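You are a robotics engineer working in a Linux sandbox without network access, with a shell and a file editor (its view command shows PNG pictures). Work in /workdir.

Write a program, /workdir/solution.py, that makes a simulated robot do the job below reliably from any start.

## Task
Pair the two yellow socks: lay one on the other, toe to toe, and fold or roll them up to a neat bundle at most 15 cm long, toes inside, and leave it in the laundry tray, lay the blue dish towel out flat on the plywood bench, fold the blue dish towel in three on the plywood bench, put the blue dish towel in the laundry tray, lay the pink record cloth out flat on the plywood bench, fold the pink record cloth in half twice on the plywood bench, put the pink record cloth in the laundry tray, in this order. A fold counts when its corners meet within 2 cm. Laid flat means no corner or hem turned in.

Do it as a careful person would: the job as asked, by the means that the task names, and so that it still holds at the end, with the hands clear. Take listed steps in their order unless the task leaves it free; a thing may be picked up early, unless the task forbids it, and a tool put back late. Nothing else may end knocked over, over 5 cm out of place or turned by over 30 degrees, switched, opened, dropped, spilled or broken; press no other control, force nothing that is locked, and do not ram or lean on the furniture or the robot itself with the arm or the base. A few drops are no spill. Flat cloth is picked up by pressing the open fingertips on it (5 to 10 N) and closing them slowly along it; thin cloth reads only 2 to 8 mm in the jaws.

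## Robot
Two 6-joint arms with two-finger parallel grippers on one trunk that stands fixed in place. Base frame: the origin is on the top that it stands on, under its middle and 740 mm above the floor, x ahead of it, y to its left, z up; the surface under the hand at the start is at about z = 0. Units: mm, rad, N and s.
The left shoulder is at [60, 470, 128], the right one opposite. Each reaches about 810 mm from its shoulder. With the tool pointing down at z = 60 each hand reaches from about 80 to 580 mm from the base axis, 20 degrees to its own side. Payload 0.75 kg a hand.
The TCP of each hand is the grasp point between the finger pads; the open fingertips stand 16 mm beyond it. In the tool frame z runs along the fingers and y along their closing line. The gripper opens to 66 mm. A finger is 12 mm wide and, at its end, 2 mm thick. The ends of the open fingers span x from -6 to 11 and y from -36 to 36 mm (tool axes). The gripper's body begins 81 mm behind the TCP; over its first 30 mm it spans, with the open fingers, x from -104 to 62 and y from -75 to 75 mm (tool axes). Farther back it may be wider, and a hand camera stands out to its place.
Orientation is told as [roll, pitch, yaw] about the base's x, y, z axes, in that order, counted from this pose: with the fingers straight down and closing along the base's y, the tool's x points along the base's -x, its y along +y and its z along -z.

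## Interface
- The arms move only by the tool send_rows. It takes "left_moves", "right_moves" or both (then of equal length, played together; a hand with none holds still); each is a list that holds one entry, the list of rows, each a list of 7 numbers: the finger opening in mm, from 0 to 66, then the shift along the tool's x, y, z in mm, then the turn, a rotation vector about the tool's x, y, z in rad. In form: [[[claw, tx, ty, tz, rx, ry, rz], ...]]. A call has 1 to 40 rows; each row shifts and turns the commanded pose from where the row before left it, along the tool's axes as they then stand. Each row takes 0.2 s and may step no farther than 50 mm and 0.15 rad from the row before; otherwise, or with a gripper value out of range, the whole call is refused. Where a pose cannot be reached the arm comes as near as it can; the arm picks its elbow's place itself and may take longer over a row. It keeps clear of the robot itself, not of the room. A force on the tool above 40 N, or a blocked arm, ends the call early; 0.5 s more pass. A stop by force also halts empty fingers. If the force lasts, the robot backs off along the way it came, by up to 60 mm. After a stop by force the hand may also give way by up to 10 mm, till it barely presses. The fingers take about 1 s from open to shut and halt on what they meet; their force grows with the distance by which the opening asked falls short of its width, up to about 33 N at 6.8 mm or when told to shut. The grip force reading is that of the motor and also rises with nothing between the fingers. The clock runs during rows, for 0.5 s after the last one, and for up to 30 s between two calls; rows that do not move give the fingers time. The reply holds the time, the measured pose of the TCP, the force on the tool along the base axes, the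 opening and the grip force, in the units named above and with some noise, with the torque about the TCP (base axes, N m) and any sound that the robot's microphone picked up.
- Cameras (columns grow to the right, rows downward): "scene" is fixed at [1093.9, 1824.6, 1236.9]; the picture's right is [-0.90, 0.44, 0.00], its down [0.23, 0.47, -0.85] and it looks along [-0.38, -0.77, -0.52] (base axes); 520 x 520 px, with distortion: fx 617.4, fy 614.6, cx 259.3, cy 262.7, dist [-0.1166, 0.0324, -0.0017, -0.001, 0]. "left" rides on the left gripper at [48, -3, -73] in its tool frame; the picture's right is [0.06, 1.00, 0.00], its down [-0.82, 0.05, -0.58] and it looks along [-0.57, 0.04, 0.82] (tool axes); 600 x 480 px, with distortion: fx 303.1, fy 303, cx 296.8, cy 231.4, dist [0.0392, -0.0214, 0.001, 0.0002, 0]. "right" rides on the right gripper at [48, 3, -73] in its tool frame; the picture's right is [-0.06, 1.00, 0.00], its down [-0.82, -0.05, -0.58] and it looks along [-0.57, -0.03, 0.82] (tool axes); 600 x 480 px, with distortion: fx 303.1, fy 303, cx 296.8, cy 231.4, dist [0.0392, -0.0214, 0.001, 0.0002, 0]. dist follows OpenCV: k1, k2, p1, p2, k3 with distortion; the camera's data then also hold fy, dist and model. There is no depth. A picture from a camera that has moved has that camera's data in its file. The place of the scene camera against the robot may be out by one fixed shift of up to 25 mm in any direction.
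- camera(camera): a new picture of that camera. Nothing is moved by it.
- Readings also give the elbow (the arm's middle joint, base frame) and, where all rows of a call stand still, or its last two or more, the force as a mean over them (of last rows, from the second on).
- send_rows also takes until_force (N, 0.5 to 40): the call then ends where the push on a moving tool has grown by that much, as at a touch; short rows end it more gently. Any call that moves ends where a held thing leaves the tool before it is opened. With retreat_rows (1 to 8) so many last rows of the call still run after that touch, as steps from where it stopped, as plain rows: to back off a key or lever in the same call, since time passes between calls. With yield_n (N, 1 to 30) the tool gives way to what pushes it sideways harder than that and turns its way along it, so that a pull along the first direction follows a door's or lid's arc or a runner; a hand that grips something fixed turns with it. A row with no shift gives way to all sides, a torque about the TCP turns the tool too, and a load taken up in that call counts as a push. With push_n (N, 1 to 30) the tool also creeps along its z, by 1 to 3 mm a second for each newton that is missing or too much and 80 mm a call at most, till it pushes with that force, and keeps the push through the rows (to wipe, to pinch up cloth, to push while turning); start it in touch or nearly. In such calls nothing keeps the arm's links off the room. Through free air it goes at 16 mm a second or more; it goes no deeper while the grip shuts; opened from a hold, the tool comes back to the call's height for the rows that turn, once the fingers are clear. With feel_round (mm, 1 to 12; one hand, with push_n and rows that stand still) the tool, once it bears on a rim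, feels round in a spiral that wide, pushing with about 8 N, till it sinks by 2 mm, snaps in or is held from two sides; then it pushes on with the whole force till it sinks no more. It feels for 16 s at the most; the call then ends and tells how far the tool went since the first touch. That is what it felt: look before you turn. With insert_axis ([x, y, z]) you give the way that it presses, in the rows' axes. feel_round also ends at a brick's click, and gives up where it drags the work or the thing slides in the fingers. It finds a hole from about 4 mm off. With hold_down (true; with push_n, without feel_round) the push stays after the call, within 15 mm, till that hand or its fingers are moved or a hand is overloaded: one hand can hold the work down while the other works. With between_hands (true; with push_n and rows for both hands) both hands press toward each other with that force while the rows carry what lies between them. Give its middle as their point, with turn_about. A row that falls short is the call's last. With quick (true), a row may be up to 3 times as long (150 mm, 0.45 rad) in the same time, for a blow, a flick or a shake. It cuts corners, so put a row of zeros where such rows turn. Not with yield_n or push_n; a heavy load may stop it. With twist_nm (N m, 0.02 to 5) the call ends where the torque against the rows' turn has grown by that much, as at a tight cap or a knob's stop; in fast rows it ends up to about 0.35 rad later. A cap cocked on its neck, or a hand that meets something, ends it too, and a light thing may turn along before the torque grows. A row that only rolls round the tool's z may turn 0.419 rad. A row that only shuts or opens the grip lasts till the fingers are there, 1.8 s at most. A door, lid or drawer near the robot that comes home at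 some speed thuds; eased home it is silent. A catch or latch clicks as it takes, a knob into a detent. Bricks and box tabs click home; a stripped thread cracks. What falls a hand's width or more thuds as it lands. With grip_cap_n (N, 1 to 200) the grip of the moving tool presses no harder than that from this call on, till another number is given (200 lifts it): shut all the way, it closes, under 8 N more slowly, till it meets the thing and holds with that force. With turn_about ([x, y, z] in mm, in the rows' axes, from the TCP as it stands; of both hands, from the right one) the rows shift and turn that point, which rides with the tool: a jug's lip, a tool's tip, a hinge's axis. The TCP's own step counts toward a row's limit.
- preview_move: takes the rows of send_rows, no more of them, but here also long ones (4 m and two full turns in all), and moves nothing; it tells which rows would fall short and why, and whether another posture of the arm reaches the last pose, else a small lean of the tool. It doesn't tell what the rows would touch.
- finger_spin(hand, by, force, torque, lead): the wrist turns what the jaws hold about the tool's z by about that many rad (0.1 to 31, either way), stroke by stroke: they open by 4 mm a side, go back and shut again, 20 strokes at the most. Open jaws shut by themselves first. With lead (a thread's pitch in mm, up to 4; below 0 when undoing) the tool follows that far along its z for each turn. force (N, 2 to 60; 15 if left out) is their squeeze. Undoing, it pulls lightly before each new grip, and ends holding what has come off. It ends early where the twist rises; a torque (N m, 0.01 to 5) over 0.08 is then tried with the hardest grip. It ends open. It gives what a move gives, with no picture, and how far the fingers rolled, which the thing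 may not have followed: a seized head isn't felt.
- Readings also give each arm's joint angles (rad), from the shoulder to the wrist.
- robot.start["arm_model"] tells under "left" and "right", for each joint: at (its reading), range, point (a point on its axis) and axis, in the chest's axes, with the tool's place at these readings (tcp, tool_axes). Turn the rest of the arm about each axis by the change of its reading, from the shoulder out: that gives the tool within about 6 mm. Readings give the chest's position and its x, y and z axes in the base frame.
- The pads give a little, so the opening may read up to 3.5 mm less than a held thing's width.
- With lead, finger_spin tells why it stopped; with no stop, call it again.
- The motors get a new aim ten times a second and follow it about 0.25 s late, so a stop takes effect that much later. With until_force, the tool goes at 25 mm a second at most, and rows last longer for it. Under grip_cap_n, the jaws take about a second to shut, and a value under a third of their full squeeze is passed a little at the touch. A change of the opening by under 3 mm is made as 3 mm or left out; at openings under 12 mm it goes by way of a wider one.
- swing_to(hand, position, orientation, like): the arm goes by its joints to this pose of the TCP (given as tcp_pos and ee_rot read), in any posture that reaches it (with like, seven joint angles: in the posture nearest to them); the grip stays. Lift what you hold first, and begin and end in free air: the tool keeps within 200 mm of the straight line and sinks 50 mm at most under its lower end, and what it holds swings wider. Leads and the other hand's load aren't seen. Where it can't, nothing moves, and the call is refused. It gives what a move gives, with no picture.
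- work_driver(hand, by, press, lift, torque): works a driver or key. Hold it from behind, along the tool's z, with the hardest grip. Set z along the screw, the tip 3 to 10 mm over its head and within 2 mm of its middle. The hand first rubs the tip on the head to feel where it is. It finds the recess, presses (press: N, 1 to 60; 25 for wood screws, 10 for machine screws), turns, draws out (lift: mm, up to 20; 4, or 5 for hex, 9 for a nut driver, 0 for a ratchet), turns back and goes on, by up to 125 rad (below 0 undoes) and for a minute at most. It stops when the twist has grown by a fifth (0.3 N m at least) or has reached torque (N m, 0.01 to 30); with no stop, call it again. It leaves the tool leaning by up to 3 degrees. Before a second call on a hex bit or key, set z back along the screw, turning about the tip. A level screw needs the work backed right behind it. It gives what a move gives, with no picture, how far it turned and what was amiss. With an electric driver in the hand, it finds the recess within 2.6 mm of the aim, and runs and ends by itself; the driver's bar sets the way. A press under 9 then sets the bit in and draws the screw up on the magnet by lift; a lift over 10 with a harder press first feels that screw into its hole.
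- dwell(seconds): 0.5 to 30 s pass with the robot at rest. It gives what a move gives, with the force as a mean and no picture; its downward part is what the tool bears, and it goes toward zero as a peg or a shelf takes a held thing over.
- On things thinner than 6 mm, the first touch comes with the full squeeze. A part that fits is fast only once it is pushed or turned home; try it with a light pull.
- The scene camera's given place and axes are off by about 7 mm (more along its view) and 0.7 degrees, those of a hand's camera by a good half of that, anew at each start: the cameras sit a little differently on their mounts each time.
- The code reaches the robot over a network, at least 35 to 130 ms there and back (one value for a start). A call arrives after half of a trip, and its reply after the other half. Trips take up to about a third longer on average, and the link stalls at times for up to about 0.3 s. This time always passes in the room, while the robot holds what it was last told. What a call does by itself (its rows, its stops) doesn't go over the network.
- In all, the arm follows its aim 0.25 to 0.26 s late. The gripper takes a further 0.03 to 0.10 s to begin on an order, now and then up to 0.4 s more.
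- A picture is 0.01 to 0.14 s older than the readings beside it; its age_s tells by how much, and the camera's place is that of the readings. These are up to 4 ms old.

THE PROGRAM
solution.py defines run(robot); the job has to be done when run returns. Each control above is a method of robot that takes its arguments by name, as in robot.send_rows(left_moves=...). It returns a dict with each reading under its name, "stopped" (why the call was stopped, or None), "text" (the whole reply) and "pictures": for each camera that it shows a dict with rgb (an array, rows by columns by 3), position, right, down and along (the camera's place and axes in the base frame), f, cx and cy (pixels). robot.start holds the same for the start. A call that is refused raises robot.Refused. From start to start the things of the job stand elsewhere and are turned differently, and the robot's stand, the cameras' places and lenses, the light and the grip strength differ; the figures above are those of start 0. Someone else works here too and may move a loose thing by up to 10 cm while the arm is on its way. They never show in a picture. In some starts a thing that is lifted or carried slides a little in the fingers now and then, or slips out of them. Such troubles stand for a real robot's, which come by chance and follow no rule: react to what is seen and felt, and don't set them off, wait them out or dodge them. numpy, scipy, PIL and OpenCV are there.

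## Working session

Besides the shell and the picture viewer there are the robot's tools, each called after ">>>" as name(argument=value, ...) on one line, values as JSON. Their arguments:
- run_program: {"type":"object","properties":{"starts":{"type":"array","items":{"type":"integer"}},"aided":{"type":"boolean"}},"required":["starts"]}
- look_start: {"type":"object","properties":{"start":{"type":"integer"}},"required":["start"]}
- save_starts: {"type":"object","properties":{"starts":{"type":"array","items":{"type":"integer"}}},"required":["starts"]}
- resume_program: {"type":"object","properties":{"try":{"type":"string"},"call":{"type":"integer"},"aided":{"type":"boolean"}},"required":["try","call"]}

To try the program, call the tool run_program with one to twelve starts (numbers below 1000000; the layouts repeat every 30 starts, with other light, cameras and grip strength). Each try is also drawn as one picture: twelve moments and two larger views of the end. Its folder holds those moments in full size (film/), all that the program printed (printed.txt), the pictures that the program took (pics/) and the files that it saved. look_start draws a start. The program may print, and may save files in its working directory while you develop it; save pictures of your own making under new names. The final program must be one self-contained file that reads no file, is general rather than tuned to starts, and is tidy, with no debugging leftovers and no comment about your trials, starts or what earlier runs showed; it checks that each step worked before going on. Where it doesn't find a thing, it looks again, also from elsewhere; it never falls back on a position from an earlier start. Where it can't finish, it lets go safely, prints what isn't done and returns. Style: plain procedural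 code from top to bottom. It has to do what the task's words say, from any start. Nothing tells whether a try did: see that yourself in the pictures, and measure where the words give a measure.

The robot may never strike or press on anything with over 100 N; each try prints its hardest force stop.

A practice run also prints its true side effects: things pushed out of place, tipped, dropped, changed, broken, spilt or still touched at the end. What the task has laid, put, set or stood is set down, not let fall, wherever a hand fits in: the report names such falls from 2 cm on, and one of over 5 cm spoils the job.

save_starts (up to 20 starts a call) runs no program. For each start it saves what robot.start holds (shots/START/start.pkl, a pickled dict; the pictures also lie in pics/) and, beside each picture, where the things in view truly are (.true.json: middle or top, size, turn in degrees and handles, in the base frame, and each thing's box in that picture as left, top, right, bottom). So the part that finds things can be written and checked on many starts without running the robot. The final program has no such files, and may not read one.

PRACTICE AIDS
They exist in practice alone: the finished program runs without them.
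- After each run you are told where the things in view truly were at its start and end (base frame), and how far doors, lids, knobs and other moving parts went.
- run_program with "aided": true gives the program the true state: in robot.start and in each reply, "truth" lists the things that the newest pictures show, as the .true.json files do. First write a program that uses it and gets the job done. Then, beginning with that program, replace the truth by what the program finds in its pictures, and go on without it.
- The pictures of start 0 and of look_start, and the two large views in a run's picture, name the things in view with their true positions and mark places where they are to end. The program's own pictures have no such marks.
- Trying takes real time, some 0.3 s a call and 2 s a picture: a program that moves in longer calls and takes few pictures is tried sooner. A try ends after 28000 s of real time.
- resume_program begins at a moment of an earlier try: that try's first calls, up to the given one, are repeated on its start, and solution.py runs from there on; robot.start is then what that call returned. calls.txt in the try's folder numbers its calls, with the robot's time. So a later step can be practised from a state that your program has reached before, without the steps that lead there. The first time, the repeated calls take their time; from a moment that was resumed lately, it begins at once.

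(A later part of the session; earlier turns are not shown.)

```bash
cd /workdir/dev; cat d_see.py c_hand.py
```

```text
# ---------------------------------------------------------------- seeing things on the bench

CELL = 2.0
ORIGIN = vec(-40, -600)
GRID = np.stack(np.meshgrid(np.arange(410) * CELL + ORIGIN[0], np.arange(650) * CELL + ORIGIN[1], indexing='ij'), -1)


def cell_of(xy):
    index = np.round((np.asarray(xy)[..., :2] - ORIGIN) / CELL).astype(int)
    return np.clip(index[..., 0], 0, GRID.shape[0] - 1), np.clip(index[..., 1], 0, GRID.shape[1] - 1)


def warped(pic, height):
    """A picture as seen from above on a level plane, and how well each cell is seen."""
    u, v = project(pic, np.dstack([GRID, np.full(GRID.shape[:2], height)]))
    rgb = cv2.remap(cv2.GaussianBlur(pic['rgb'].astype(np.float32), (0, 0), 0.7), u, v, cv2.INTER_LINEAR) + 2
    room = cv2.distanceTransform(np.pad(S['free'][pic['hand']][1:-1, 1:-1], 1), cv2.DIST_L2, 3)
    place = camera_pose(pic)[0]
    far = ((GRID - place[:2]) ** 2).sum(-1) + (place[2] - height) ** 2
    return rgb, np.minimum(cv2.remap(room, u, v, cv2.INTER_LINEAR) / 25, 1) ** 2 * (300 * place[2] / far) ** 4


def learn_bench(pics):
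    """Notes the tint of the bench in each camera, against which all colours are judged, and how far it reaches."""
    S['wood'] = {}
    middle = (np.abs(GRID - [350, -50]) < [200, 280]).all(-1)
    for hand in HANDS:
        views = [warped(p, 0) for p in pics if p['hand'] == hand]
        rgb = np.concatenate([view[middle & (weight > 0)] for view, weight in views])
        S['wood'][hand] = np.median(np.log(rgb[:, ::2] / rgb[:, 1:2]), 0)
    wood = ndimage.binary_opening(top_view(pics, 'wood', 0.0)[0], iterations=5)
    hull = cv2.convexHull(np.argwhere(wood)[:, ::-1].astype(np.int32))
    S['bench'] = cv2.fillConvexPoly(np.zeros(wood.shape, np.uint8), hull, 1) > 0
    for hand in HANDS:
        S['bench'] &= np.linalg.norm(GRID - S['shoulder'][hand][:2], axis=-1) > 130


def likeness(rgb, hand, colour):
    """Above zero where the colour is seen."""
    red, blue = np.moveaxis(np.log(rgb[..., ::2] / rgb[..., 1:2]) - S['wood'][hand], -1, 0)
    if colour == 'yellow':
        score = np.minimum(-blue - 0.23, 0.45 - np.abs(red - 0.1))
    elif colour == 'blue':
        score = np.minimum(-red - 0.15, blue - 0.39)
    elif colour == 'pink':
        score = np.minimum(red + 0.6 * blue - 0.28, np.minimum(red, blue - 0.05))
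    elif colour == 'wood':
        score = np.minimum(0.12 - np.abs(red), 0.14 - np.abs(blue))
    else:
        score = np.minimum(np.minimum(0.17 - np.abs(blue - 0.31), 0.16 - np.abs(red + 0.16)), rgb[..., 1] / 80 - 1)
    return np.clip(score, -0.15, 0.15)


def top_view(pics, colour, height):
    """Where on the bench the pictures show a colour, and where they show anything."""
    total, sure = np.zeros((2, *GRID.shape[:2]))
    for pic in pics:
        rgb, weight = warped(pic, height)
        seen = weight > 0
        score, bright = likeness(rgb[seen], pic['hand'], colour), rgb[seen].max(-1)
        weight = weight[seen] * ((bright > 62) | ((bright > 28) & (score > 0.1)))
        total[seen] += weight * score
        sure[seen] += weight
    known = sure > 1e-5
    score = cv2.GaussianBlur(np.where(known, total / (sure + 1e-12), -0.05), (0, 0), 0.8)
    return ndimage.binary_opening(score > 0), known


def shape_of(mask, known):
    """The outline of a patch, counterclockwise with a point every 2 mm, and which of it is truly seen."""
    line = max(cv2.findContours(mask.astype(np.uint8), cv2.RETR_EXTERNAL, cv2.CHAIN_APPROX_NONE)[0], key=len)[:, 0, ::-1]
    line = ndimage.gaussian_filter1d(line * CELL + ORIGIN, 1.0, axis=0, mode='wrap')
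    if cross(line, np.roll(line, -1, 0)).sum() < 0:
        line = line[::-1]
    closed = np.vstack([line, line[:1]])
    run = np.r_[0, np.cumsum(np.linalg.norm(np.diff(closed, axis=0), axis=1))]
    line = np.stack([np.interp(np.arange(0, run[-1], 2.0), run, closed[:, k]) for k in (0, 1)], 1)
    hidden = ndimage.binary_dilation(ndimage.binary_opening(~known & ~mask, iterations=2), iterations=4)
    return dict(mask=mask, known=known, line=line, seen=~hidden[cell_of(line)],
                area=mask.sum() * CELL ** 2, centre=GRID[mask].mean(0))


def patches(pics, colour, height):
    """The patches of a colour on the bench, the largest first."""
    mask, known = top_view(pics, colour, height)
    mask = ndimage.binary_fill_holes(mask)
    labels, count = ndimage.label(mask)
    sizes = np.bincount(labels.ravel(), minlength=count + 1)[1:] * CELL ** 2
    shapes = [shape_of(labels == k + 1, known) for k in np.argsort(-sizes) if sizes[k] > 3000]
    return [dict(s, colour=colour, height=height, all=mask, window=40) for s in shapes if S['bench'][cell_of(s['centre'])]]


def line_through(points):
    """The middle and direction (first point toward last) of a line fit, and the largest miss."""
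    middle = points.mean(0)
    way = np.linalg.svd(points - middle, full_matrices=False)[2][0]
    way = way * np.sign(way @ (points[-1] - points[0]))
    return middle, way, float(np.abs(cross(points - middle, way)).max())


def corners_of(shape):
    """The points where an outline turns sharply; the lower its flaw, the more one is like a cloth's corner."""
    line, count = shape['line'], len(shape['line'])
    before, after = line - np.roll(line, 12, 0), np.roll(line, -12, 0) - line
    turn = np.arctan2(cross(before, after), (before * after).sum(1))
    found = []
    for i in np.nonzero((turn > 0.7) & (turn == ndimage.maximum_filter1d(turn, 25, mode='wrap')))[0]:
        (a, back, rough_a), (b, ahead, rough_b) = (line_through(line[(i + s * np.arange(4, 21)) % count]) for s in (-1, 1))
        angle = np.arctan2(cross(ahead, back), ahead @ back) % (2 * np.pi)
        meet = a + back * cross(b - a, ahead) / cross(back, ahead) if 0.3 < angle < 2.8 else line[i]
        blunt = np.linalg.norm(line - meet, axis=1).min()
        found.append(dict(at=meet if blunt < 7 else line[i], index=i, hems=(ahead, back), inward=unit(ahead + back), angle=angle,
                          flaw=abs(angle - np.pi / 2) / 0.25 + max(blunt - 3, 0) / 3 + (rough_a + rough_b) / 4))
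    return found


def axis_of(shape, way):
    """Of the four directions along the smallest rectangle round an outline, the nearest to `way`."""
    slant = np.radians(cv2.minAreaRect(shape['line'].astype(np.float32))[2])
    return heading(angle_of(way) + wrap(4 * (slant - angle_of(way))) / 4)


def box_of(shape, way):
    """A four-sided fit to an outline: box[i, j] is the corner at end i along `way` and on side j across it."""
    line, ahead = shape['line'], axis_of(shape, way)
    local = line @ np.c_[ahead, across(ahead)]
    low, high = local.min(0), local.max(0)
    local = (2 * local - low - high) / (high - low)
    sides = {}
    for axis in (0, 1):
        for end in (0, 1):
            on_side = (np.abs(local[:, 1 - axis]) < 0.72) & (local[:, axis] * (2 * end - 1) > 0)
            fit = cv2.fitLine(line[on_side].astype(np.float32), cv2.DIST_L1, 0, 0.01, 0.01).ravel().astype(float)
            sides[axis, end] = fit[2:], fit[:2]
    box = np.zeros((2, 2, 2))
    for i, j in np.ndindex(2, 2):
        (a, u), (b, v) = sides[0, i], sides[1, j]
        box[i, j] = a + u * cross(b - a, v) / cross(u, v)
    return box


def boxed(shape, box):
    """A patch whose outline is taken to be just its box."""
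    corners = box.reshape(4, 2)[[0, 2, 3, 1]]
    inside = np.all([cross(b - a, GRID - a) > 0 for a, b in zip(corners, np.roll(corners, -1, 0))], 0)
    return dict(shape, all=inside, window=85)


def dent(shape, at):
    """How far a patch falls short of a place."""
    return 0.0 if shape['mask'][cell_of(at)] else np.linalg.norm(shape['line'] - at, axis=1).min()


def sides_of(box):
    """The two lengths and the two widths of a box."""
    return np.linalg.norm(box[1] - box[0], axis=1), np.linalg.norm(box[:, 1] - box[:, 0], axis=1)


def size_of(shape):
    """The width and the length of the smallest rectangle round an outline."""
    return np.sort(cv2.minAreaRect(shape['line'].astype(np.float32))[1])


def drift(shape, pic, at):
    """How far a picture shows the outline near a place from where it was; None if it is not there any more."""
    mask, known = top_view([pic], shape['colour'], shape['height'])
    mask = ndimage.binary_fill_holes(mask)
    i, j = cell_of(at)
    new, old = (np.pad((2.0 * m - 1) * k, size)[i:i + 2 * size + 1, j:j + 2 * size + 1].astype(np.float32)
                for m, k, size in ((mask, known, shape['window']), (shape['all'], 1, shape['window'] + 13)))
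    shifts = np.stack(np.mgrid[13:-14:-1, 13:-14:-1], -1) * CELL
    fit = cv2.matchTemplate(old, new, cv2.TM_CCORR) / max(np.abs(new).sum(), 1) - 1e-4 * (shifts ** 2).sum(-1)
    best = shifts[np.unravel_index(fit.argmax(), fit.shape)]
    log('    drift', pic['hand'], best, round(float(fit.max()), 2))  #DEV
    return best if fit.max() > 0.75 and norm(best) < 22 else None


def right_edge(pics, x):
    """How far to the right the bench reaches about so far ahead."""
    wood = ndimage.binary_closing(top_view(pics, 'wood', 0.0)[0], iterations=2)
    (first, last), (_, inside) = cell_of([[x - 140, 0], [x + 140, -500]])
    runs = np.argmin(wood[first:last, inside::-1], axis=1)
    if (runs > 5).sum() < 20:
        raise GiveUp('the edge of the bench is not to be seen')
    return GRID[0, inside, 1] - (np.median(runs[runs > 5]) - 0.5) * CELL


# ---------------------------------------------------------------- the tray

TRAY_SIZE, TRAY_FLOOR, TRAY_RIM = vec(350, 320), 4.0, 35.0


def beyond_rim(points, tray):
    """How far places lie outside a tray's rim; below zero inside it."""
    return (np.abs((points - tray['centre']) @ np.c_[tray['out'], tray['side']]) - TRAY_SIZE / 2).max(-1)


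def fit_tray(pics):
    """Where an outline of the tray's size best parts white from wood; None if it fits nowhere.

    Of the tray's axes, `out` runs away from the robot and `side` to its left.
    """
    white = top_view(pics, 'white', TRAY_RIM)[0].astype(np.float32) - top_view(pics, 'wood', TRAY_RIM)[0]
    around = np.stack(np.mgrid[-125:126, -125:126], -1) * CELL
    best, most = None, 0.45
    for yaw in np.radians(np.arange(-30, 31)):
        tray = dict(centre=vec(0, 0), out=heading(yaw), side=across(heading(yaw)))
        gap = beyond_rim(around, tray)
        ring = -np.sign(gap) * np.maximum(22 - np.abs(gap), 0)
        fit = cv2.filter2D(white, -1, (ring / np.abs(ring).sum()).astype(np.float32), borderType=cv2.BORDER_CONSTANT)
        if fit.max() > most:
            best, most = dict(tray, centre=GRID[np.unravel_index(fit.argmax(), fit.shape)]), fit.max()
    log('RES tray', best and (best['centre'], np.degrees(angle_of(best['out'])).round()), round(float(most), 2), truth('laundry')['centre'], truth('laundry')['yaw'])  #DEV
    return best


def in_tray(out, side):
    return S['tray']['centre'] + out * S['tray']['out'] + side * S['tray']['side']


def tray_edge():
    """How far to the left the bench is free of the tray."""
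    return min(in_tray(end * TRAY_SIZE[0] / 2, -TRAY_SIZE[1] / 2)[1] for end in (-1, 1))


# ---------------------------------------------------------------- going places and looking

SURVEY = [(0.15, -0.15, 1.45, 0, 1.85, 0.15), (0.2, -0.5, 2.0, 0, 1.2, -0.3), (0.7, 0.1, 1.5, 0, 1.55, 0.6),
          (0.5, 0.1, 0.9, 0, 2.1, -0.8), (0.85, 0.15, 0.65, 0, 2.05, 0), (0.6, 0.35, 0.9, 0, 1.9, 0.9),
          (0.6, 0.12, 0.92, 0.7, 1.87, 0.98)]
FAST, REACH = 480, 715


def other(hand):
    return HANDS[1 - HANDS.index(hand)]


def posture(hand, q):
    """The pose for joint angles of the right arm, mirrored for the left."""
    return pose_of(hand, *forward(hand, np.array(q) * ([-1, 1, 1, -1, 1, -1] if hand == 'left' else 1)))


def rest(hand):
    return pose((270, SIDE[hand] * 440), 260, -SIDE[hand] * 0.3)


def travel(goals, opening=OPEN):
    """Takes empty hands up and over to their poses, another hand out of the way; returns whether they got there."""
    goals = dict(goals)
    for hand in HANDS:
        if hand not in goals and norm(S['aim'][hand][:2] - goals[other(hand)][:2]) < 420:
            goals[hand] = rest(hand)
    for attempt in range(4):
        up = {h: raised(S['aim'][h], 110) for h in goals if S['aim'][h][2] < 100 and norm((S['aim'][h] - goals[h])[:2]) > 60}
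        legs = [{**up, 'speed': 350}] if up else []
        if attempt > 1:
            legs.append({h: rest(h) for h in HANDS})
        if move(*legs, {**goals, 'grip': dict.fromkeys(goals, opening), 'speed': FAST}, {'rows': 1}):
            return True
    log('RES travel failed', goals)  #DEV
    return False


def look(goals):
    travel(goals)
    pics = [snap(h) for h in goals]
    keep('look', pics)  #DEV
    return pics


def survey():
    """Pictures of the whole bench, from poses that differ enough to calibrate on."""
    pics = []
    for q in SURVEY:
        travel({h: posture(h, q) for h in HANDS})
        pics += [snap(h) for h in HANDS]
    return pics


def overview(y=0.0):
    """Pictures of a strip of the bench, 40 cm wide and from front to back."""
    return look({h: pose((370, y + SIDE[h] * 215), 340, -SIDE[h] * np.pi / 2, (0.08, -SIDE[h] * 0.17)) for h in HANDS})


def look_at(xy):
    """A picture of a place from above, by the nearer hand."""
    hand = min(HANDS, key=lambda h: distance(h, xy))
    out = bearing(hand, xy)
    xy = S['shoulder'][hand][:2] + np.clip(distance(hand, xy), 260, 800) * heading(out)
    for lean in np.arange(0, 1.3, 0.05):
        goal = pose(xy - (35 + 320 * np.sin(lean)) * heading(out), 320 * np.cos(lean), out, lean * heading(out))
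        goal[0] = max(goal[0], 170)
        if motor_angles(hand, goal) is not None:
            break
    return look({hand: goal})


def find(colour, pics, height=2.0, most=1):
    """The largest patches of a colour; takes more pictures till they are found and seen all round."""
    for attempt in range(6):
        found = patches(pics, colour, height)[:most]
        if not found or found[0]['area'] < 6000:
            pics = survey()
            continue
        hidden = [(s['line'][~s['seen']], s['centre']) for s in found if (~s['seen']).sum() > 8]
        if not hidden or attempt > 3:
            keep('find', pics)  #DEV
            return found
        points, centre = hidden[0]
        first = points[np.random.default_rng(attempt).integers(len(points))]
        place = points[np.linalg.norm(points - first, axis=1) < 120].mean(0)
        pics = pics + look_at(place + 40 * unit(place - centre))
    raise GiveUp('nothing %s is to be seen' % colour)


def tray_pictures():
    """Pictures of both halves of the tray."""
    centre = in_tray(-50, 0)
    return [look({'left': pose(centre + vec(0, 55 * way), 360, way * np.pi / 2, (0.12, 0))})[0] for way in (1, -1)]


def find_tray(pics):
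    for attempt in range(3):
        tray = fit_tray(pics)
        if tray:
            S['tray'] = tray
            return
        pics = survey()
    raise GiveUp('the laundry tray is not to be seen')


# ---------------------------------------------------------------- where and how to stand on a cloth
< truncated lines 334-459 >
...])[:2].round(0)} z={where(h)[2]:.0f} F={S['last'][h + '_contact_force'][2]}" for h in pins}  #DEV
    legs = [{**{h: S['aim'][h] - starts[h] + jaw(p, ways[h], width, pile) for h, p in pins.items()},
             'grip': dict.fromkeys(pins, width)} for width in np.linspace(opening, 0, 7 + int(pile / 3))[1:]]
    lifted = {h: raised(jaw(shifted(p, 15 * ways[h]), ways[h], 0, pile), p[2] + S['floor'][h] + pile + 30) for h, p in pins.items()}
    lift = {**lifted, 'speed': 70}, {'rows': 1}
    if not move(*legs, {'rows': 2}, *lift):
        move({'grip': dict.fromkeys(pins, 0)}, *lift)
    log('RES pinch', opening, force, pile, {h: info[h] + f" -> {state(h)} lean={pins[h][4:]} roll={S['roll'][h]:.3f}" for h in pins})  #DEV
    return True


def pinch(shape, targets, inward, opening, top, pile, tries):
    """Pinches a thing at the targets; a hand that comes up empty makes the next of the tries."""
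    closing = {h: across(heading(p[3])) for h, p in targets.items()}
    sense = {h: np.sign(closing[h] @ inward[h]) for h in targets}
    empty = list(targets)
    for tilt, inset, force in tries:
        trials = {}
        for hand in empty:
            p, along = levelled(hand, targets[hand]), heading(targets[hand][3])
            p = shifted(p, inset * along * np.sign(along @ (shape['centre'] - p[:2])))
            trials[hand] = tilted(p, tilt * sense[hand] * closing[hand])
        if not sweep_up(trials, {h: sense[h] * closing[h] for h in empty}, opening, top, pile, force):
            break
        for hand in filter(holds, empty):
            S['roll'][hand] = float(np.clip(S['roll'][hand] + 0.5 * tilt * sense[hand] * (top == 0), -0.05, 0.05))
        empty = [h for h in targets if not holds(h)]
        if not empty:
            return True
    return False


def sight(shape, poses, grips):
    """By hand, how far a close look along the fingers shows a thing's outline from where it was; None if it has moved."""
    pics = look({h: backed(p, 150) for h, p in poses.items()})
    drifts = {pic['hand']: drift(shape, pic, grips[pic['hand']][0]) for pic in pics}
    S['doubted'] = not S['doubted'] and any(d is None for d in drifts.values())
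    if S['doubted']: log('RES doubted')  #DEV
    return None if S['doubted'] else {h: vec(0, 0) if d is None else d for h, d in drifts.items()}


def take(shape, grips, turns, opening=52, top=0, pile=0.0, tries=TRIES):
    """Looks closely once more and pinches a thing; returns what the look showed if every hand has it, else None.

    `top` is how high it may stand, `pile` how thick its layers are when pressed.
    """
    targets = stances(grips, turns)
    drifts = sight(shape, {h: raised(p, top) for h, p in targets.items()}, grips)
    if drifts:
        targets = {h: shifted(p, drifts[h]) for h, p in targets.items()}
        if pinch(shape, targets, {h: grips[h][1] for h in grips}, opening, top, pile, tries):
            return drifts
        put_down(grips)
    return None


def tilted(p, by):
    return p + np.r_[0, 0, 0, 0, by]


def stroke(grips, top=0):
    """Pins cloth with one finger and opens the other outward over it, which lays a curled hem or corner down."""
    grips = {h: off_rim(grip) for h, grip in grips.items() if off_rim(grip) and distance(h, grip[0]) < REACH}
    starts = {h: tilted(levelled(h, p), -0.03 * grips[h][1]) for h, p in stances(grips).items()}
    if grips and travel({h: raised(p, top + 60) for h, p in starts.items()}, 4) and press(starts, top + 22):
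        ends = {h: raised(shifted(S['aim'][h], -31 * grips[h][1]), S['aim'][h][2] + 1) for h in grips}
        move({**ends, 'grip': dict.fromkeys(grips, OPEN), 'rows': 7}, {'rows': 1},
             {**{h: raised(p, top + 60) for h, p in ends.items()}, 'speed': 150})


def slide(at, way, *stations):
    """Presses the right hand's open fingertips on a folded cloth, in line along `way`, and draws it over the bench.

    A station is a place for the fingertips, and how far their line is then turned from leading to the left.
    """
    start = levelled('right', pose(at, 0, angle_of(way) - np.pi / 2))
    if travel({'right': raised(start, 80)}, 60) and press({'right': start}, 28, 5):
        aim = S['aim']['right']
        legs = [{'right': levelled('right', pose(xy + aim[:2] - at, aim[2], turn)), 'speed': 130} for xy, turn in stations]
        move(*legs, {'rows': 1}, push_n=6)
    move({'right': raised(S['aim']['right'], 80), 'speed': 150})
    realign('right')


def pull_apart(grips, by):
    """Presses a cloth down at two grips and draws them so much farther apart."""
    def gap():
        return norm((where('left') - where('right'))[:2])
    starts = stances(grips)
    if travel({h: raised(p, 70) for h, p in starts.items()}, 12) and press(starts, 22):
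        goal = gap() + by
        for attempt in range(3):
            if goal - gap() > 2:
                move({**{h: shifted(S['aim'][h], (gap() - goal) / 2 * grips[h][1]) for h in HANDS}, 'speed': 25}, {'rows': 1})
        log('RES pulled', round(by), round(gap() - goal))  #DEV
    move({**{h: raised(S['aim'][h], 70) for h in HANDS}, 'speed': 150})


# ---------------------------------------------------------------- carrying and letting go

def carry(*legs):
    """Moves with cloth in the hands; returns False as soon as a hand has lost it or cannot go on."""
    hands = [h for h in HANDS if any(h in leg for leg in legs)]
    for attempt in range(4):
        if not all(holds(h) for h in hands):
            break
        if move(*legs):
            return all(holds(h) for h in hands)
        gaps = [sum(norm(leg[h][:3] - S['aim'][h][:3]) for h in hands if h in leg) or np.inf for leg in legs]
        legs = legs[int(np.argmin(gaps)):]
    log('RES lost', {h: state(h) for h in hands})  #DEV
    return False


def let_go(hands, opening, brush=None):
    """Opens the fingers and draws them off upward, aslant as far as they are tilted along their closing line.

    With a way to `brush` they first pass low over what they held, so that a hem cannot fall back on the cloth.
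    """
    low, above = {}, {}
    for hand in hands:
        p, closing = S['aim'][hand], across(heading(S['aim'][hand][3]))
        aslant = closing * (closing @ p[4:])
        if brush is not None:
            low[hand] = p = tilted(raised(shifted(p, 48 * brush), p[2] + 13), -aslant)
        above[hand] = raised(shifted(p, -55 * aslant * (brush is None)), p[2] + 60)
    for attempt in range(3):
        if move({'grip': dict.fromkeys(hands, opening)}, *[{**low, 'speed': 100}] * bool(low), {**above, 'speed': 200}):
            break


def put_down(hands):
    """Lowers whatever the hands still hold where they are, and lets go."""
    low = {h: raised(S['aim'][h], min(S['aim'][h][2], 45)) for h in hands if holds(h)}
    if low:
        move({**low, 'speed': 150})
    let_go(hands, 50)


def set_down(legs, places, opening, brush=None):
    """Carries cloth along the legs and the last bit down to its places, making up for the sag of the arms, and lets go."""
    if carry(*legs):
        sag = {h: np.r_[(where(h) - S['aim'][h])[:3], 0, 0, 0] for h in places}
        if carry({**{h: raised(p, p[2] + S['floor'][h]) - sag[h] for h, p in places.items()}, 'speed': 100}):
            log('RES down', {h: (where(h) - p)[:3].round(0) for h, p in places.items()})  #DEV
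            if D.get('peek'): peek('down', places); note('laid down', 'pink')  #DEV
            let_go(places, opening, brush)
            return True
    put_down(places)
    return False


def hoist(goals):
    """The legs that take held cloth to the poses, rising first; two hands keep their distance while they turn."""
    legs = []
    for share, rise in ((0.1, 0.45), (0.35, 0.85), (0.68, 1), (1, 1)):
        leg = {h: S['aim'][h] + vec(share, share, rise, share, share, share) * (p - S['aim'][h]) for h, p in goals.items()}
        if len(leg) == 2:
            before, span, after = ((poses['left'] - poses['right'])[:2] for poses in (S['aim'], leg, goals))
            short = (1 - share) * norm(before) + share * norm(after) - norm(span)
            leg = {h: shifted(p, SIDE[h] * short / 2 * unit(span)) for h, p in leg.items()}
        legs.append({**leg, 'speed': 330})
    return legs


def hand_gap():
    return norm((S['aim']['left'] - S['aim']['right'])[:2])


def stretch(most):
    """Draws the hands apart till the cloth between them is taut; returns the distance at which it just is."""
    def apart(by):
        return {h: shifted(S['aim'][h], vec(0, SIDE[h] * by / 2)) for h in HANDS}
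    gap = hand_gap()
    # The first bit takes up the friction of the joints, which would pass for the pull of the cloth.
    move({**apart(14), 'speed': 40})
    f0 = [S['last'][h + '_contact_force'][1] for h in HANDS]  #DEV
    move(apart(max(most - gap, 20)), until_force=5)
    log('RES stretch', round(gap), round(hand_gap()), f0, [S['last'][h + '_contact_force'][1] for h in HANDS], [state(h) for h in HANDS], str(S['last']['stopped'])[:30])  #DEV
    return max(gap, hand_gap() - 20)


def spread(places, run, hang, opening=26, brush=None, glide=0.0):
    """Lets held cloth hang, then lays it out by sinking along `run` to the places, and lets go.

    With a `glide` it first sinks only a little over that distance, so that the hem is swept back as it lands.
    """
    def stage(left, z):
        return {h: raised(shifted(p, -left * unit(run)), p[2] + z) for h, p in places.items()}
    far = norm(run)
    landing = [stage(far + glide - 8, hang + 8), stage(0.85 * far, 0.75 * hang)] if glide else [stage(0.76 * far, 0.93 * hang)]
    legs = [{'rows': 2}, *landing, stage(0.43 * far, (0.5 if glide else 0.6) * hang), stage(35, min(48, 0.35 * hang)), stage(10, 18)]
    return set_down(hoist(stage(far + glide, hang + 35)) + legs, places, opening, brush)


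def leaning_back(hand, p, way):
    """A pose with the fingers pointing back against `way` as far as can be, so that a hem let go falls forward."""
    trials = (tilted(p, -lean * way) for lean in np.arange(0.6, 0, -0.05))
    return next((t for t in trials if motor_angles(hand, raised(t, 40)) is not None and motor_angles(hand, t) is not None), p)


def flip(places, opening=26):
    """Folds the held edge over to the places, along a path on which the cloth hangs without pulling."""
    starts = S['aim']
    half = np.mean([norm((places[h] - starts[h])[:2]) for h in places]) / 2
    legs = [{**{h: raised(starts[h] + share * (p - starts[h]), p[2] + 18 + rise * half) for h, p in places.items()}, 'speed': 170}
            for share, rise in ((0.12, 0.25), (0.36, 0.64), (0.5, 0.7), (0.66, 0.58), (0.95, 0.05))]
    return set_down(legs, places, opening)


# ---------------------------------------------------------------- taking hold of a heap or a pile

def tip_grip(shape, tip):
    body = GRID[shape['mask']]
    inward = unit(body[np.linalg.norm(body - tip, axis=1) < 55].mean(0) - tip)
    return tip + (DEPTH + 3) * inward, inward


def middle_grips(shape):
    """Grips round about the middle of a patch."""
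    room = ndimage.distance_transform_edt(shape['mask'])
    middle = GRID[np.unravel_index((room - np.linalg.norm(GRID - shape['centre'], axis=-1) / 20).argmax(), room.shape)]
    return [(middle + 25 * heading(a), heading(a)) for a in np.arange(8) * np.pi / 4]


def best_tip(shape, hands, shun=()):
    """The hand and the grip for the tip that juts out most, and lies far from the places to shun."""
    far = np.linalg.norm(shape['line'] - shape['centre'], axis=1)
    corners, options = corners_of(shape), [(-8, grip) for grip in middle_grips(shape)]
    for i in np.nonzero(far == ndimage.maximum_filter1d(far, 31, mode='wrap'))[0]:
        grip = tip_grip(shape, shape['line'][i])
        flaw = min([c['flaw'] for c in corners if norm(c['at'] - shape['line'][i]) < 15] + [8])
        options.append((far[i] / 30 - flaw / 4 + min([norm(grip[0] - p) for p in shun], default=0) / 60, off_rim(grip) or grip))
    others = ndimage.binary_dilation(shape['all'] & ~shape['mask'], iterations=7)
    options = [(effort(hand, grip) + 4 * rank - gain + 5 * others[cell_of(grip[0] - 58 * grip[1])], hand, grip)
               for gain, grip in options for rank, hand in enumerate(hands)]
    cost, hand, grip = min(options, key=lambda option: option[0])
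    if cost == np.inf:
        raise GiveUp('the %s thing lies out of reach' % shape['colour'])
    return hand, grip


def trail(shape, hand, grip, goal, run, hang):
    """Lifts a thing by one grip and draws it out over the bench, the held tip first."""
    way = unit(run)
    turn = wrap(angle_of(-way) - angle_of(grip[1]))
    log('RES trail', hand, grip, goal)  #DEV
    if not (take(shape, {hand: grip}, {hand: turn}, 58, top=30) and spread({hand: moved_to(hand, goal, 8, turn)}, run, hang, 30)):
        return False
    behind = goal - 15 * way, -way
    stroke({hand if effort(hand, behind) < 1 else handier(behind): behind}, 10)
    return True


def end_grip(shape, way, depth):
    """A grip in the middle of the end from which `way` leads into a folded thing, and the length behind it."""
    inward, body = axis_of(shape, way), GRID[shape['mask']]
    along = body @ inward
    middle = body[along < along.min() + 2 * depth].mean(0)
    along = along[np.abs(cross(body - middle, inward)) < 12]
    return (middle + (along.min() + depth - middle @ inward) * inward, inward), np.ptp(along) - depth


def put_in_tray(shape, out, side, end, pile, depth):
    """Takes a folded thing by its left (1) or right (-1) end and lays it in the tray; returns it anew."""
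    find_tray(tray_pictures())
    way, thick = end * S['tray']['side'], pile > 10
    for attempt in range(4):
        grip, behind = end_grip(shape, vec(0, -end), depth)
        turn = wrap(angle_of(-way) - angle_of(grip[1]))
        if take(shape, {'left': grip}, {'left': turn}, min(depth + 20, OPEN), 45 if thick else 20, pile):
            break
        shape = find(shape['colour'], look_at(shape['centre']), shape['height'])[0]
    else:
        return shape
    peek('scooped', ['left']); note('scooped', shape['colour'].replace('yellow', 'sock'))  #DEV
    goal = in_tray(out, side) + (behind - depth) / 2 * way
    place = leaning_back('left', moved_to('left', goal, TRAY_FLOOR + 12 + pile / 2, turn), way)
    if thick:
        spread({'left': place}, 110 * way, behind + 20, 60)
    else:
        # A cloth is drawn over the rim, since its layers would part if it hung.
        rim = in_tray(out, -TRAY_SIZE[1] / 2)
        path = (rim - 60 * way, 85), (rim + 35 * way, 85), (goal - 15 * way, 36)
        set_down([{'left': pose(xy, z, place[3], place[4:]), 'speed': 150} for xy, z in path], {'left': place}, 44)
    peek('released', ['left'])  #DEV
    pics = tray_pictures()
    find_tray(pics)
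    return find(shape['colour'], pics, shape['height'] + TRAY_FLOOR)[0]


def lies_in_tray(shape):
    return beyond_rim(shape['line'], S['tray']).max() < 6
```

```bash
cd /workdir/dev; cat e_cloth.py
```

```text
# ---------------------------------------------------------------- laying a cloth out flat

TOWEL = dict(name='blue dish towel', colour='blue', width=277.0, length=402.0, lane=10.0, place=(-80, 13))
RECORD_CLOTH = dict(name='pink record cloth', colour='pink', width=259.0, length=259.0, lane=20.0, place=(85, -38))
TRAILS = {'right': (vec(190, 140), vec(0.6, -0.8)), 'left': (vec(450, 200), vec(-0.55, -0.83))}
PARKING = vec(295, -435)
NEARLY_FLAT, RIDGE = 0.85, 44.0


def share_of(cloth, shape):
    return shape['area'] / (cloth['width'] * cloth['length'])


def hem_grips(shape, box):
    """Grips on the hem at which a box begins, as near to its two corners as the cloth lies under the finger."""
    grips = []
    for j in (0, 1):
        along, inward = unit(box[0, 1 - j] - box[0, j]), unit(box[1, j] - box[0, j])
        places = [box[0, j] + inset * along + DEPTH * inward for inset in INSET + np.arange(0, 61, 5)]
        grips.append((next((at for at in places if shape['mask'][cell_of(at - 10 * along)]), places[-1]), inward))
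    return grips


def corner_grips(shape, corner, inward):
    """Three ways to pinch a corner, each with its cost: square to the hem that is to be held, along its own axis, or along the hem."""
    along = across(inward) * np.sign(across(inward) @ corner['inward'])
    ways, costs = (inward, corner['inward'], along), (0.0, 0.6 * abs(corner['inward'] @ inward) + 0.1, 1.2)
    if shape['doubled'] and corner['angle'] > 1.15:
        # With both fingers standing on the cloth, the pinch takes only the upper of two layers.
        grips = [(corner['at'] + 27 * corner['inward'] + RIDGE * way, way) for way in ways]
    else:
        grips = [(corner['at'] + 23 * corner['inward'] + (26 - 10 * corner['inward'] @ way) * way, way) for way in ways]
        grips[1] = tip_grip(shape, corner['at'])
    return zip(costs, grips)


def holds_on(cloth, shape):
    """The ways to hold a cloth in two places, each with its cost: best are two sound corners of a short hem."""
    width, length, line = cloth['width'], cloth['length'], shape['line']
    options = []
    if share_of(cloth, shape) > NEARLY_FLAT:
        for way in (vec(1, 0), vec(0, 1), vec(0, -1), vec(-1, 0)):
            box = box_of(shape, way)
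            dents, hem, long = sum(min(dent(shape, at), 30) for at in box[0]), *sides_of(box)[1][[0]], sides_of(box)[1].mean() > width + 50
            options.append((dents / 6 - 6 + 7 * long + min(max((length if long else width) - hem - 8, 0) / 8, 5), hem_grips(shape, box)))
        return options
    for a, b in permutations([c for c in corners_of(shape) if c['angle'] < 2.15], 2):
        arc = np.roll(line, -a['index'], 0)[:(b['index'] - a['index']) % len(line)]
        span, along = norm(b['at'] - a['at']), unit(b['at'] - a['at'])
        if len(arc) > len(line) / 2 or span < 175:
            continue
        bulge = cross(arc - a['at'], along)
        lines = (0, width), (1, length), (2.5, np.hypot(width, length))
        cost = min([cost + abs(full - span) / 60 for cost, full in lines if span < full + 14], default=9)
        cost += min(bulge.max(), 120) / 40 + max(-bulge.min() - 20, 0) / 10 + sum(max(c['angle'] - 1.75, 0) / 0.2 for c in (a, b))
        for (more_a, grip_a), (more_b, grip_b) in product(*(corner_grips(shape, c, across(along)) for c in (a, b))):
            options.append((cost + more_a + more_b, [grip_a, grip_b]))
    return options


def best_hold(cloth, shape, anew, shun):
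    """The most promising two-handed hold, with the turn that brings the hands abreast; None if none is any good.

    If it is to be done `anew`, a hold that turns the cloth is preferred, since the last one did no good.
    """
    best, least = None, 7.0
    for cost, pair in sorted(holds_on(cloth, shape), key=lambda option: option[0]):
        for left, right in (pair, pair[::-1]):
            span = left[0] - right[0]
            turn = wrap(np.pi / 2 - angle_of(span))
            room = norm(span) - 45 * sum(abs(inward @ unit(span)) for at, inward in pair)
            if cost < least and abs(turn) < 1.85 and room > 140 + 70 * np.clip(abs(turn) - 0.5, 0, 1):
                again = all(any(norm(at - p) < 60 for p in shun) for at, inward in pair)
                total = cost + 0.4 * abs(turn) + anew * (abs(turn) < 0.6) + 2.5 * again + effort('left', left) + effort('right', right)
                if total < least and wrist_gap({'left': left, 'right': right}, turn) > 235:
                    best, least = ({'left': left, 'right': right}, turn), total
    log('RES hold', round(least, 1), best)  #DEV
    return best


def lay(cloth, shape, grips, turn):
    """Lifts a cloth with both hands, pulls it taut and lays it out, held hem first; returns where it was let go.

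    A hem is laid down on its other face: so the crease of the pinch curls it up and does not tuck it under.
    """
    def abreast(x, z):
        # A cloth that is held by its long side goes to the right, where both hands will reach its short hem.
        y = min(cloth['lane'] if gap < width + 10 else -100, tray_edge() - 60 - gap / 2)
        return {h: pose((x, y + SIDE[h] * gap / 2), z, yaws[h], (0, -SIDE[h] * lean_for(gap))) for h in HANDS}

    if not take(shape, grips, dict.fromkeys(grips, turn), RIDGE + 2 if shape['doubled'] else 52):
        return [at for at, inward in grips.values()]
    width, length, gap = cloth['width'], cloth['length'], hand_gap()
    yaws = {h: np.clip(S['aim'][h][3] + turn + SIDE[h], -2.1, 2.1) - SIDE[h] for h in HANDS}
    inward = {h: turned(grips[h][1], turn) for h in HANDS}
    slack = min((full - 2 * INSET - gap for full in (width, length)), key=abs)
    if abs(slack) < 25:
        gap += max(slack, 0) / 2
    elif carry(*hoist(abreast(270, 300))):
        gap = stretch(np.hypot(width, length) - 60)
    hang = (length if gap < width + 10 else width) - DEPTH
    way = vec(-1 if (inward['left'] + inward['right'])[0] < -0.5 and gap < length else 1, 0)
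    run = min(hang + (35 if abs(gap + 2 * INSET - width) < 20 else 110), 390 if way[0] > 0 else 370)
    places = {h: leaning_back(h, p, way) for h, p in abreast(150 + run if way[0] > 0 else 220, 7).items()}
    log('RES lay', 'away' if way[0] > 0 else 'toward', round(gap), run, [p[4:] for p in places.values()])  #DEV
    if not spread(places, run * way, hang, brush=way):
        return []
    if D.get('lay'): snap('left'); note('released', cloth['colour']); peek('released')  #DEV
    inward = {h: vec(-way[0] * abs(v[0]), v[1]) for h, v in inward.items()}
    stroke({h: (p[:2] + PIN * inward[h], inward[h]) for h, p in places.items()})
    return [p[:2] for p in places.values()]


def flaws_of(cloth, shape, slack):
    """Where a cloth that lies nearly flat falls short of its full outline: by how much, and a grip to stroke from."""
    box = box_of(shape, vec(1, 0))
    sizes = np.array(sides_of(box))
    full = vec(cloth['length'], cloth['width'])[::1 if sizes[0].mean() > sizes[1].mean() else -1]
    axes = unit((box[1] - box[0]).sum(0)), unit((box[:, 1] - box[:, 0]).sum(0))
    flaws = []
    for u, v in np.ndindex(5, 5):
        inward = vec((u == 0) - (u == 4), (v == 0) - (v == 4))
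        if inward.any():
            along, beside = vec(4 - u, u) / 4, vec(4 - v, v) / 4
            at, way = beside @ (along @ box.swapaxes(0, 1)), unit(inward @ axes)
            short = (np.abs(inward) * (np.maximum(full - 8, sizes.max(1) - 4) - [beside @ sizes[0], along @ sizes[1]])).max()
            flaws.append((max(dent(shape, at) + 1, short), at + max(52, 2 * dent(shape, at) + 18) * way, way))
    worst = []
    for size, at, way in sorted(flaws, key=lambda flaw: -flaw[0]):
        if size > 11 + slack and all(norm(at - grip[0]) > 100 for _, grip in worst):
            worst.append((size, (at, way)))
    log('RES flat?', sizes.round(0).tolist(), round(max(f[0] for f in flaws), 1), [g[1][0].round(0).tolist() for g in worst])  #DEV
    return worst


def flatten(cloth, shape):
    """Lifts, lays and strokes a cloth again and again, till it lies flat with its length away from the robot.

    Returns it, and whether the hem that was held last is the near one (1) or the far one (-1).
    """
    shun, widest, in_vain, slack, stroked, hold = [], 0.0, 0, 0.0, False, None
    for attempt in range(32):
        share = share_of(cloth, shape)
        note(f"flatten {attempt} share {share:.2f}", cloth['colour'])  #DEV
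        if share > NEARLY_FLAT:
            box, flaws = box_of(shape, vec(1, 0)), flaws_of(cloth, shape, slack)
            handy = (sides_of(box)[0].mean() > cloth['length'] - 50 and unit(box[1, 0] - box[0, 0])[0] > 0.92
                     and abs(shape['centre'][1] - cloth['lane']) < 70 and 125 < box[..., 0].min() and box[..., 0].max() < 630)
            if handy and not flaws:
                return shape, -1 if shun and shun[0][0] > shape['centre'][0] else 1
            if handy and flaws[0][0] < 45 and not stroked:
                for size, grip in flaws[:4]:
                    stroke({handier(grip): grip})
                shape, stroked = find(cloth['colour'], overview(shape['centre'][1]))[0], True
                slack += 1 if slack else 3
                continue
        in_vain, widest = (0 if share > min(widest + 0.04, NEARLY_FLAT) else in_vain + 1), max(widest, share)
        shape['doubled'] = share < 0.6 and (hold is not None or shape['area'] > 0.88 * size_of(shape).prod())
        log('RES doubled', shape['doubled'])  #DEV
        hold = best_hold(cloth, shape, 3 * in_vain * (share < NEARLY_FLAT), shun) if in_vain < 3 and share > 0.38 else None
        if hold:
            shun = lay(cloth, shape, *hold)
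        else:
            hand, grip = best_tip(shape, ('right', 'left'), shun)
            start, way = TRAILS[hand]
            hang = np.hypot(cloth['width'], cloth['length']) - DEPTH - 20
            run = way * min(hang + 110, 540 if hand == 'right' else 420)
            shun, widest = [start + run if trail(shape, hand, grip, start + run, run, hang) else grip[0]], 0.0
        shape, stroked = find(cloth['colour'], overview(cloth['lane'] - 30 if hold else -110))[0], False
    raise GiveUp('the %s does not lie flat' % cloth['name'])


# ---------------------------------------------------------------- folding a cloth and putting it away

FOLD_X, OVERHANG = 380.0, 27.0

# The least and the most that a folded cloth may measure, in width and length, when its corners meet.
IN_THREE, IN_HALF, IN_FOUR = ((128, 268), (146, 291)), ((124, 254), (143, 284)), ((123, 126), (141, 143))


def square_up(shape):
    """Draws a flat cloth that lies askew out along its shorter diagonal, or its corners could not meet."""
    for attempt in range(2):
        box = box_of(shape, vec(1, 0))
        diagonals = [(box[end, 1], box[1 - end, 0]) for end in (0, 1)]
        spans = [np.ptp(shape['line'] @ unit(left - right)) for left, right in diagonals]
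        note(f"skew {spans[0] - spans[1]:.0f}", shape['colour'])  #DEV
        if np.ptp(spans) < 9:
            break
        ends = diagonals[np.argmin(spans)]
        inward = unit(ends[1] - ends[0])
        pull_apart({h: (at + 42 * SIDE[h] * inward, SIDE[h] * inward) for h, at in zip(HANDS, ends)}, 0.48 * np.ptp(spans) + 3)
        shape = find(shape['colour'], overview(shape['centre'][1]))[0]
    else: note('skew end', shape['colour'])  #DEV
    return shape


def grips_across(box, share, beyond):
    """By hand, grips near both sides of a box, so far beyond the line that cuts it at a share of its length."""
    line, inward = (1 - share) * box[0] + share * box[1], unit((box[1] - box[0]).sum(0))
    line = line[np.argsort(-line[:, 1])] + beyond * inward
    return {h: (at + 20 * unit(line.mean(0) - at), inward) for h, at in zip(HANDS, line)}


def take_crease(shape, box, share):
    """Pinches a ridge up along the line at this share of a cloth's length; returns whether both hands have it."""
    grips = grips_across(box, share, RIDGE / 2)
    here = take(boxed(shape, box), grips, dict.fromkeys(grips, 0.0), RIDGE, tries=[(tilt, inset, 11) for tilt, inset, force in TRIES])
    note(f"fold {box.reshape(4, 2).round(0).tolist()} here {here}", shape['colour'])  #DEV
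    return bool(here)


def fold_in_three(shape, way):
    """Takes a cloth a third along `way` and lays that crease on the far hem, the first third trailing on top."""
    box = box_of(shape, way)
    ends = grips_across(box, 1.0, 4 - RIDGE / 2)
    there = sight(boxed(shape, box), stances(ends, dict.fromkeys(ends, 0.0)), ends)
    if there and take_crease(shape, box, 1 / 3):
        places = {h: pose(at + there[h], 10, S['aim'][h][3], S['aim'][h][4:]) for h, (at, inward) in ends.items()}
        if flip({h: leaning_back(h, p, ends[h][1]) for h, p in places.items()}):
            snap('left'); note('laid', shape['colour'])  #DEV
            stroke({h: (p[:2] - PIN * ends[h][1], -ends[h][1]) for h, p in places.items()})
    return find(shape['colour'], overview(shape['centre'][1]), 6.0)[0]


def fold_in_half(shape):
    """Lifts a cloth by its middle line till both halves hang, and lays them down with the crease away from the robot."""
    box, way, goal = box_of(shape, vec(1, 0)), vec(1, 0), vec(432, -30)
    if take_crease(shape, box, 0.5):
        gap, turn = hand_gap(), -angle_of((box[1] - box[0]).sum(0))
        places = {h: pose(goal + vec(0, SIDE[h] * gap / 2), 8, p[3] + turn, p[4:]) for h, p in S['aim'].items()}
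        if spread({h: leaning_back(h, p, way) for h, p in places.items()}, 150 * way, 115, 30, glide=105):
            snap('left'); note('laid', shape['colour'])  #DEV
            stroke({h: (p[:2] - PIN * way, -way) for h, p in places.items()})
    return find(shape['colour'], overview(shape['centre'][1]), 6.0)[0]


def look_at_edge(shape):
    """A cloth that lies near the right edge of the bench, and where that edge is."""
    pics = look_at(vec(FOLD_X, -440))
    return find(shape['colour'], pics, 4.0)[0], right_edge(pics, FOLD_X)


def free_hems(shape):
    """Slides the open side of a folded strip out over the bench's edge and back, so that a hem tucked under falls out."""
    edge, inward = right_edge(look_at(vec(FOLD_X, -440)), FOLD_X), axis_of(shape, vec(0, 1))
    path = (150, 0), (150, 1), (40, 1), (36, 1), (150, 1), (150, 0), (100, 0)
    slide(shape['centre'] - 12 * across(inward), inward, *[(vec(FOLD_X + 10, edge + y), turn * np.pi / 2) for y, turn in path])


def overhang(shape, length):
    """Slides a folded strip till its right end juts out over the bench's edge; returns it anew, and where the edge is."""
    for attempt in range(5):
        shape, edge = look_at_edge(shape)
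        box = box_of(shape, vec(0, 1))
        inward = unit((box[1] - box[0]).sum(0))
        at, goal = box[1].mean(0) - (length - 92) * inward, vec(FOLD_X, edge - OVERHANG + 92)
        note(f"overhang {edge} {(at - goal).round()} {inward}", shape['colour'])  #DEV
        if attempt == 4 or abs(at[1] - goal[1]) < 4.5 and abs(inward[0]) < 0.1:
            return shape, edge
        slide(at, inward, (goal + vec(0, np.clip(0.5 * (goal - at)[1], -3, 3)), 0.0))


def take_overhang(tips, inward):
    """Reaches in from beside the bench, one finger under the jutting end, and grips all its layers flat."""
    def lag():
        return np.r_[(where('right') - S['aim']['right'])[:3], 0, 0, 0]
    grip = pose(tips, 3, angle_of(inward) - np.pi / 2, 1.35 * inward)
    beside = raised(shifted(grip, -35 * inward), -3)
    travel({'right': raised(beside, 110)}, 50)
    for attempt in range(3):
        if (move({'right': beside, 'speed': 200}, {'right': shifted(beside, 10 * inward), 'speed': 50}, {'rows': 1})
                and move({'right': raised(shifted(grip, 5 * inward), 1) - lag(), 'speed': 80}, {'rows': 1})):
            move({'right': grip - lag(), 'grip': {'right': 0}, 'rows': 5}, {'rows': 4})
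            peek('shut', ['right']); log('RES gripped', where('right') - grip, state('right'))  #DEV
        on_bench = S['last']['right_opening'] > 22
        if holds('right') and not on_bench:
            return True
        move({'grip': {'right': 50}, 'rows': 4}, {'right': beside, 'speed': 80})
        if not on_bench:
            break
        grip = shifted(grip, -7 * inward)
    move({'right': raised(beside, 110)})
    return False


def lay_flap(shape, far, inward, length):
    """Turns the held end of a strip over onto its far end, which it sights on the way, since the strip may slide."""
    def stage(xy, z, lean):
        return pose(xy, z, angle_of(inward) - np.pi / 2, lean * inward)
    start = where('right')[:2]
    way = (2 * (far - start) @ inward - length) * inward
    legs = [{'right': stage(start + share * way, 5 + rise * norm(way), lean), 'speed': 120}
            for share, rise, lean in ((0.04, 0.12, 1.0), (0.2, 0.31, 0.6), (0.45, 0.4, 0.1), (0.68, 0.33, -0.35))]
    if not carry(*legs, {'rows': 1}):
        return put_down(['right'])
    slid = drift(dict(shape, window=25), snap('right'), far)
    note(f"over {slid} depth {length - (far - start) @ inward:.0f}", shape['colour'])  #DEV
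    goal = start + way + (0 if slid is None else slid @ inward) * inward
    set_down([{'right': stage(goal - 10 * inward, 34, -0.7), 'speed': 120}], {'right': stage(goal, 15, -0.7)}, 24, inward)


def fold_over(shape):
    """Folds a strip's right end onto its left end at the edge of the bench, and slides it back to the middle."""
    length = sides_of(box_of(shape, vec(0, 1)))[0].mean()
    free_hems(shape)
    for attempt in range(3):
        shape, edge = overhang(shape, length)
        box = box_of(shape, vec(0, 1))
        inward = unit((box[1] - box[0]).sum(0))
        far = box[1, 0] + 76 * unit((box[:, 1] - box[:, 0]).sum(0))
        note(f"fold {box.reshape(4, 2).round(0).tolist()} here {edge} {length:.0f}", shape['colour'])  #DEV
        if take_overhang(far - inward * (far[1] - edge + 5) / inward[1], inward):
            lay_flap(boxed(shape, box), far, inward, length)
        shape = find(shape['colour'], look_at(vec(FOLD_X, -400)), 7.0)[0]
        if size_of(shape)[1] < 240 or size_of(shape)[0] > 150:
            break
    judge(f"size {size_of(shape)} edge", shape)  #DEV
    slide(shape['centre'], axis_of(shape, vec(0, 1)), (vec(310, TUNE['back']), 0.0))
    return find(shape['colour'], overview(45), 7.0)[0]


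def has_size(shape, limits):
    """Whether a folded cloth has the size and the square outline that it has when its corners meet."""
    size = size_of(shape)
    judge(f"size {size} fill {shape['area'] / size.prod():.2f}", shape)  #DEV
    return (limits[0] < size).all() and (size < limits[1]).all() and shape['area'] > 0.92 * size.prod()


def fold_away(cloth, pics):
    """Lays a cloth out flat, folds it and puts it in the tray; begins anew where a step comes out badly."""
    shape = find(cloth['colour'], pics, 8.0)[0]
    for attempt in range(TUNE['tries']):
        shape, held = flatten(cloth, shape)
        shape = square_up(shape)
        if cloth is TOWEL:
            shape, limits = fold_in_three(shape, vec(-held, 0)), IN_THREE
        else:
            shape, limits = fold_in_half(shape), IN_FOUR
            if has_size(shape, IN_HALF):
                shape = fold_over(shape)
        if has_size(shape, limits):
            shape = put_in_tray(shape, *cloth['place'], 1, 3.5 if cloth is TOWEL else 4.5, 42)
            if has_size(shape, limits) and lies_in_tray(shape):
                return
    raise GiveUp('the %s does not stay folded' % cloth['name'])


def park(cloth, pics):
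    """Moves a heap to the far right, out of the way of the other things."""
    for attempt in range(4):
        shape = find(cloth['colour'], pics, 12.0)[0]
        if shape['line'][:, 1].max() < -285:
            break
        grip = min(middle_grips(shape), key=lambda g: effort('right', g) + abs(g[1][0]))
        if take(shape, {'right': grip}, {'right': 0.0}, 60, top=50):
            place = moved_to('right', PARKING, 30)
            set_down(hoist({'right': raised(place, 230)}) + [{'right': raised(place, 50)}], {'right': place}, 60)
        pics = look_at(PARKING) + look_at(shape['centre'])
```

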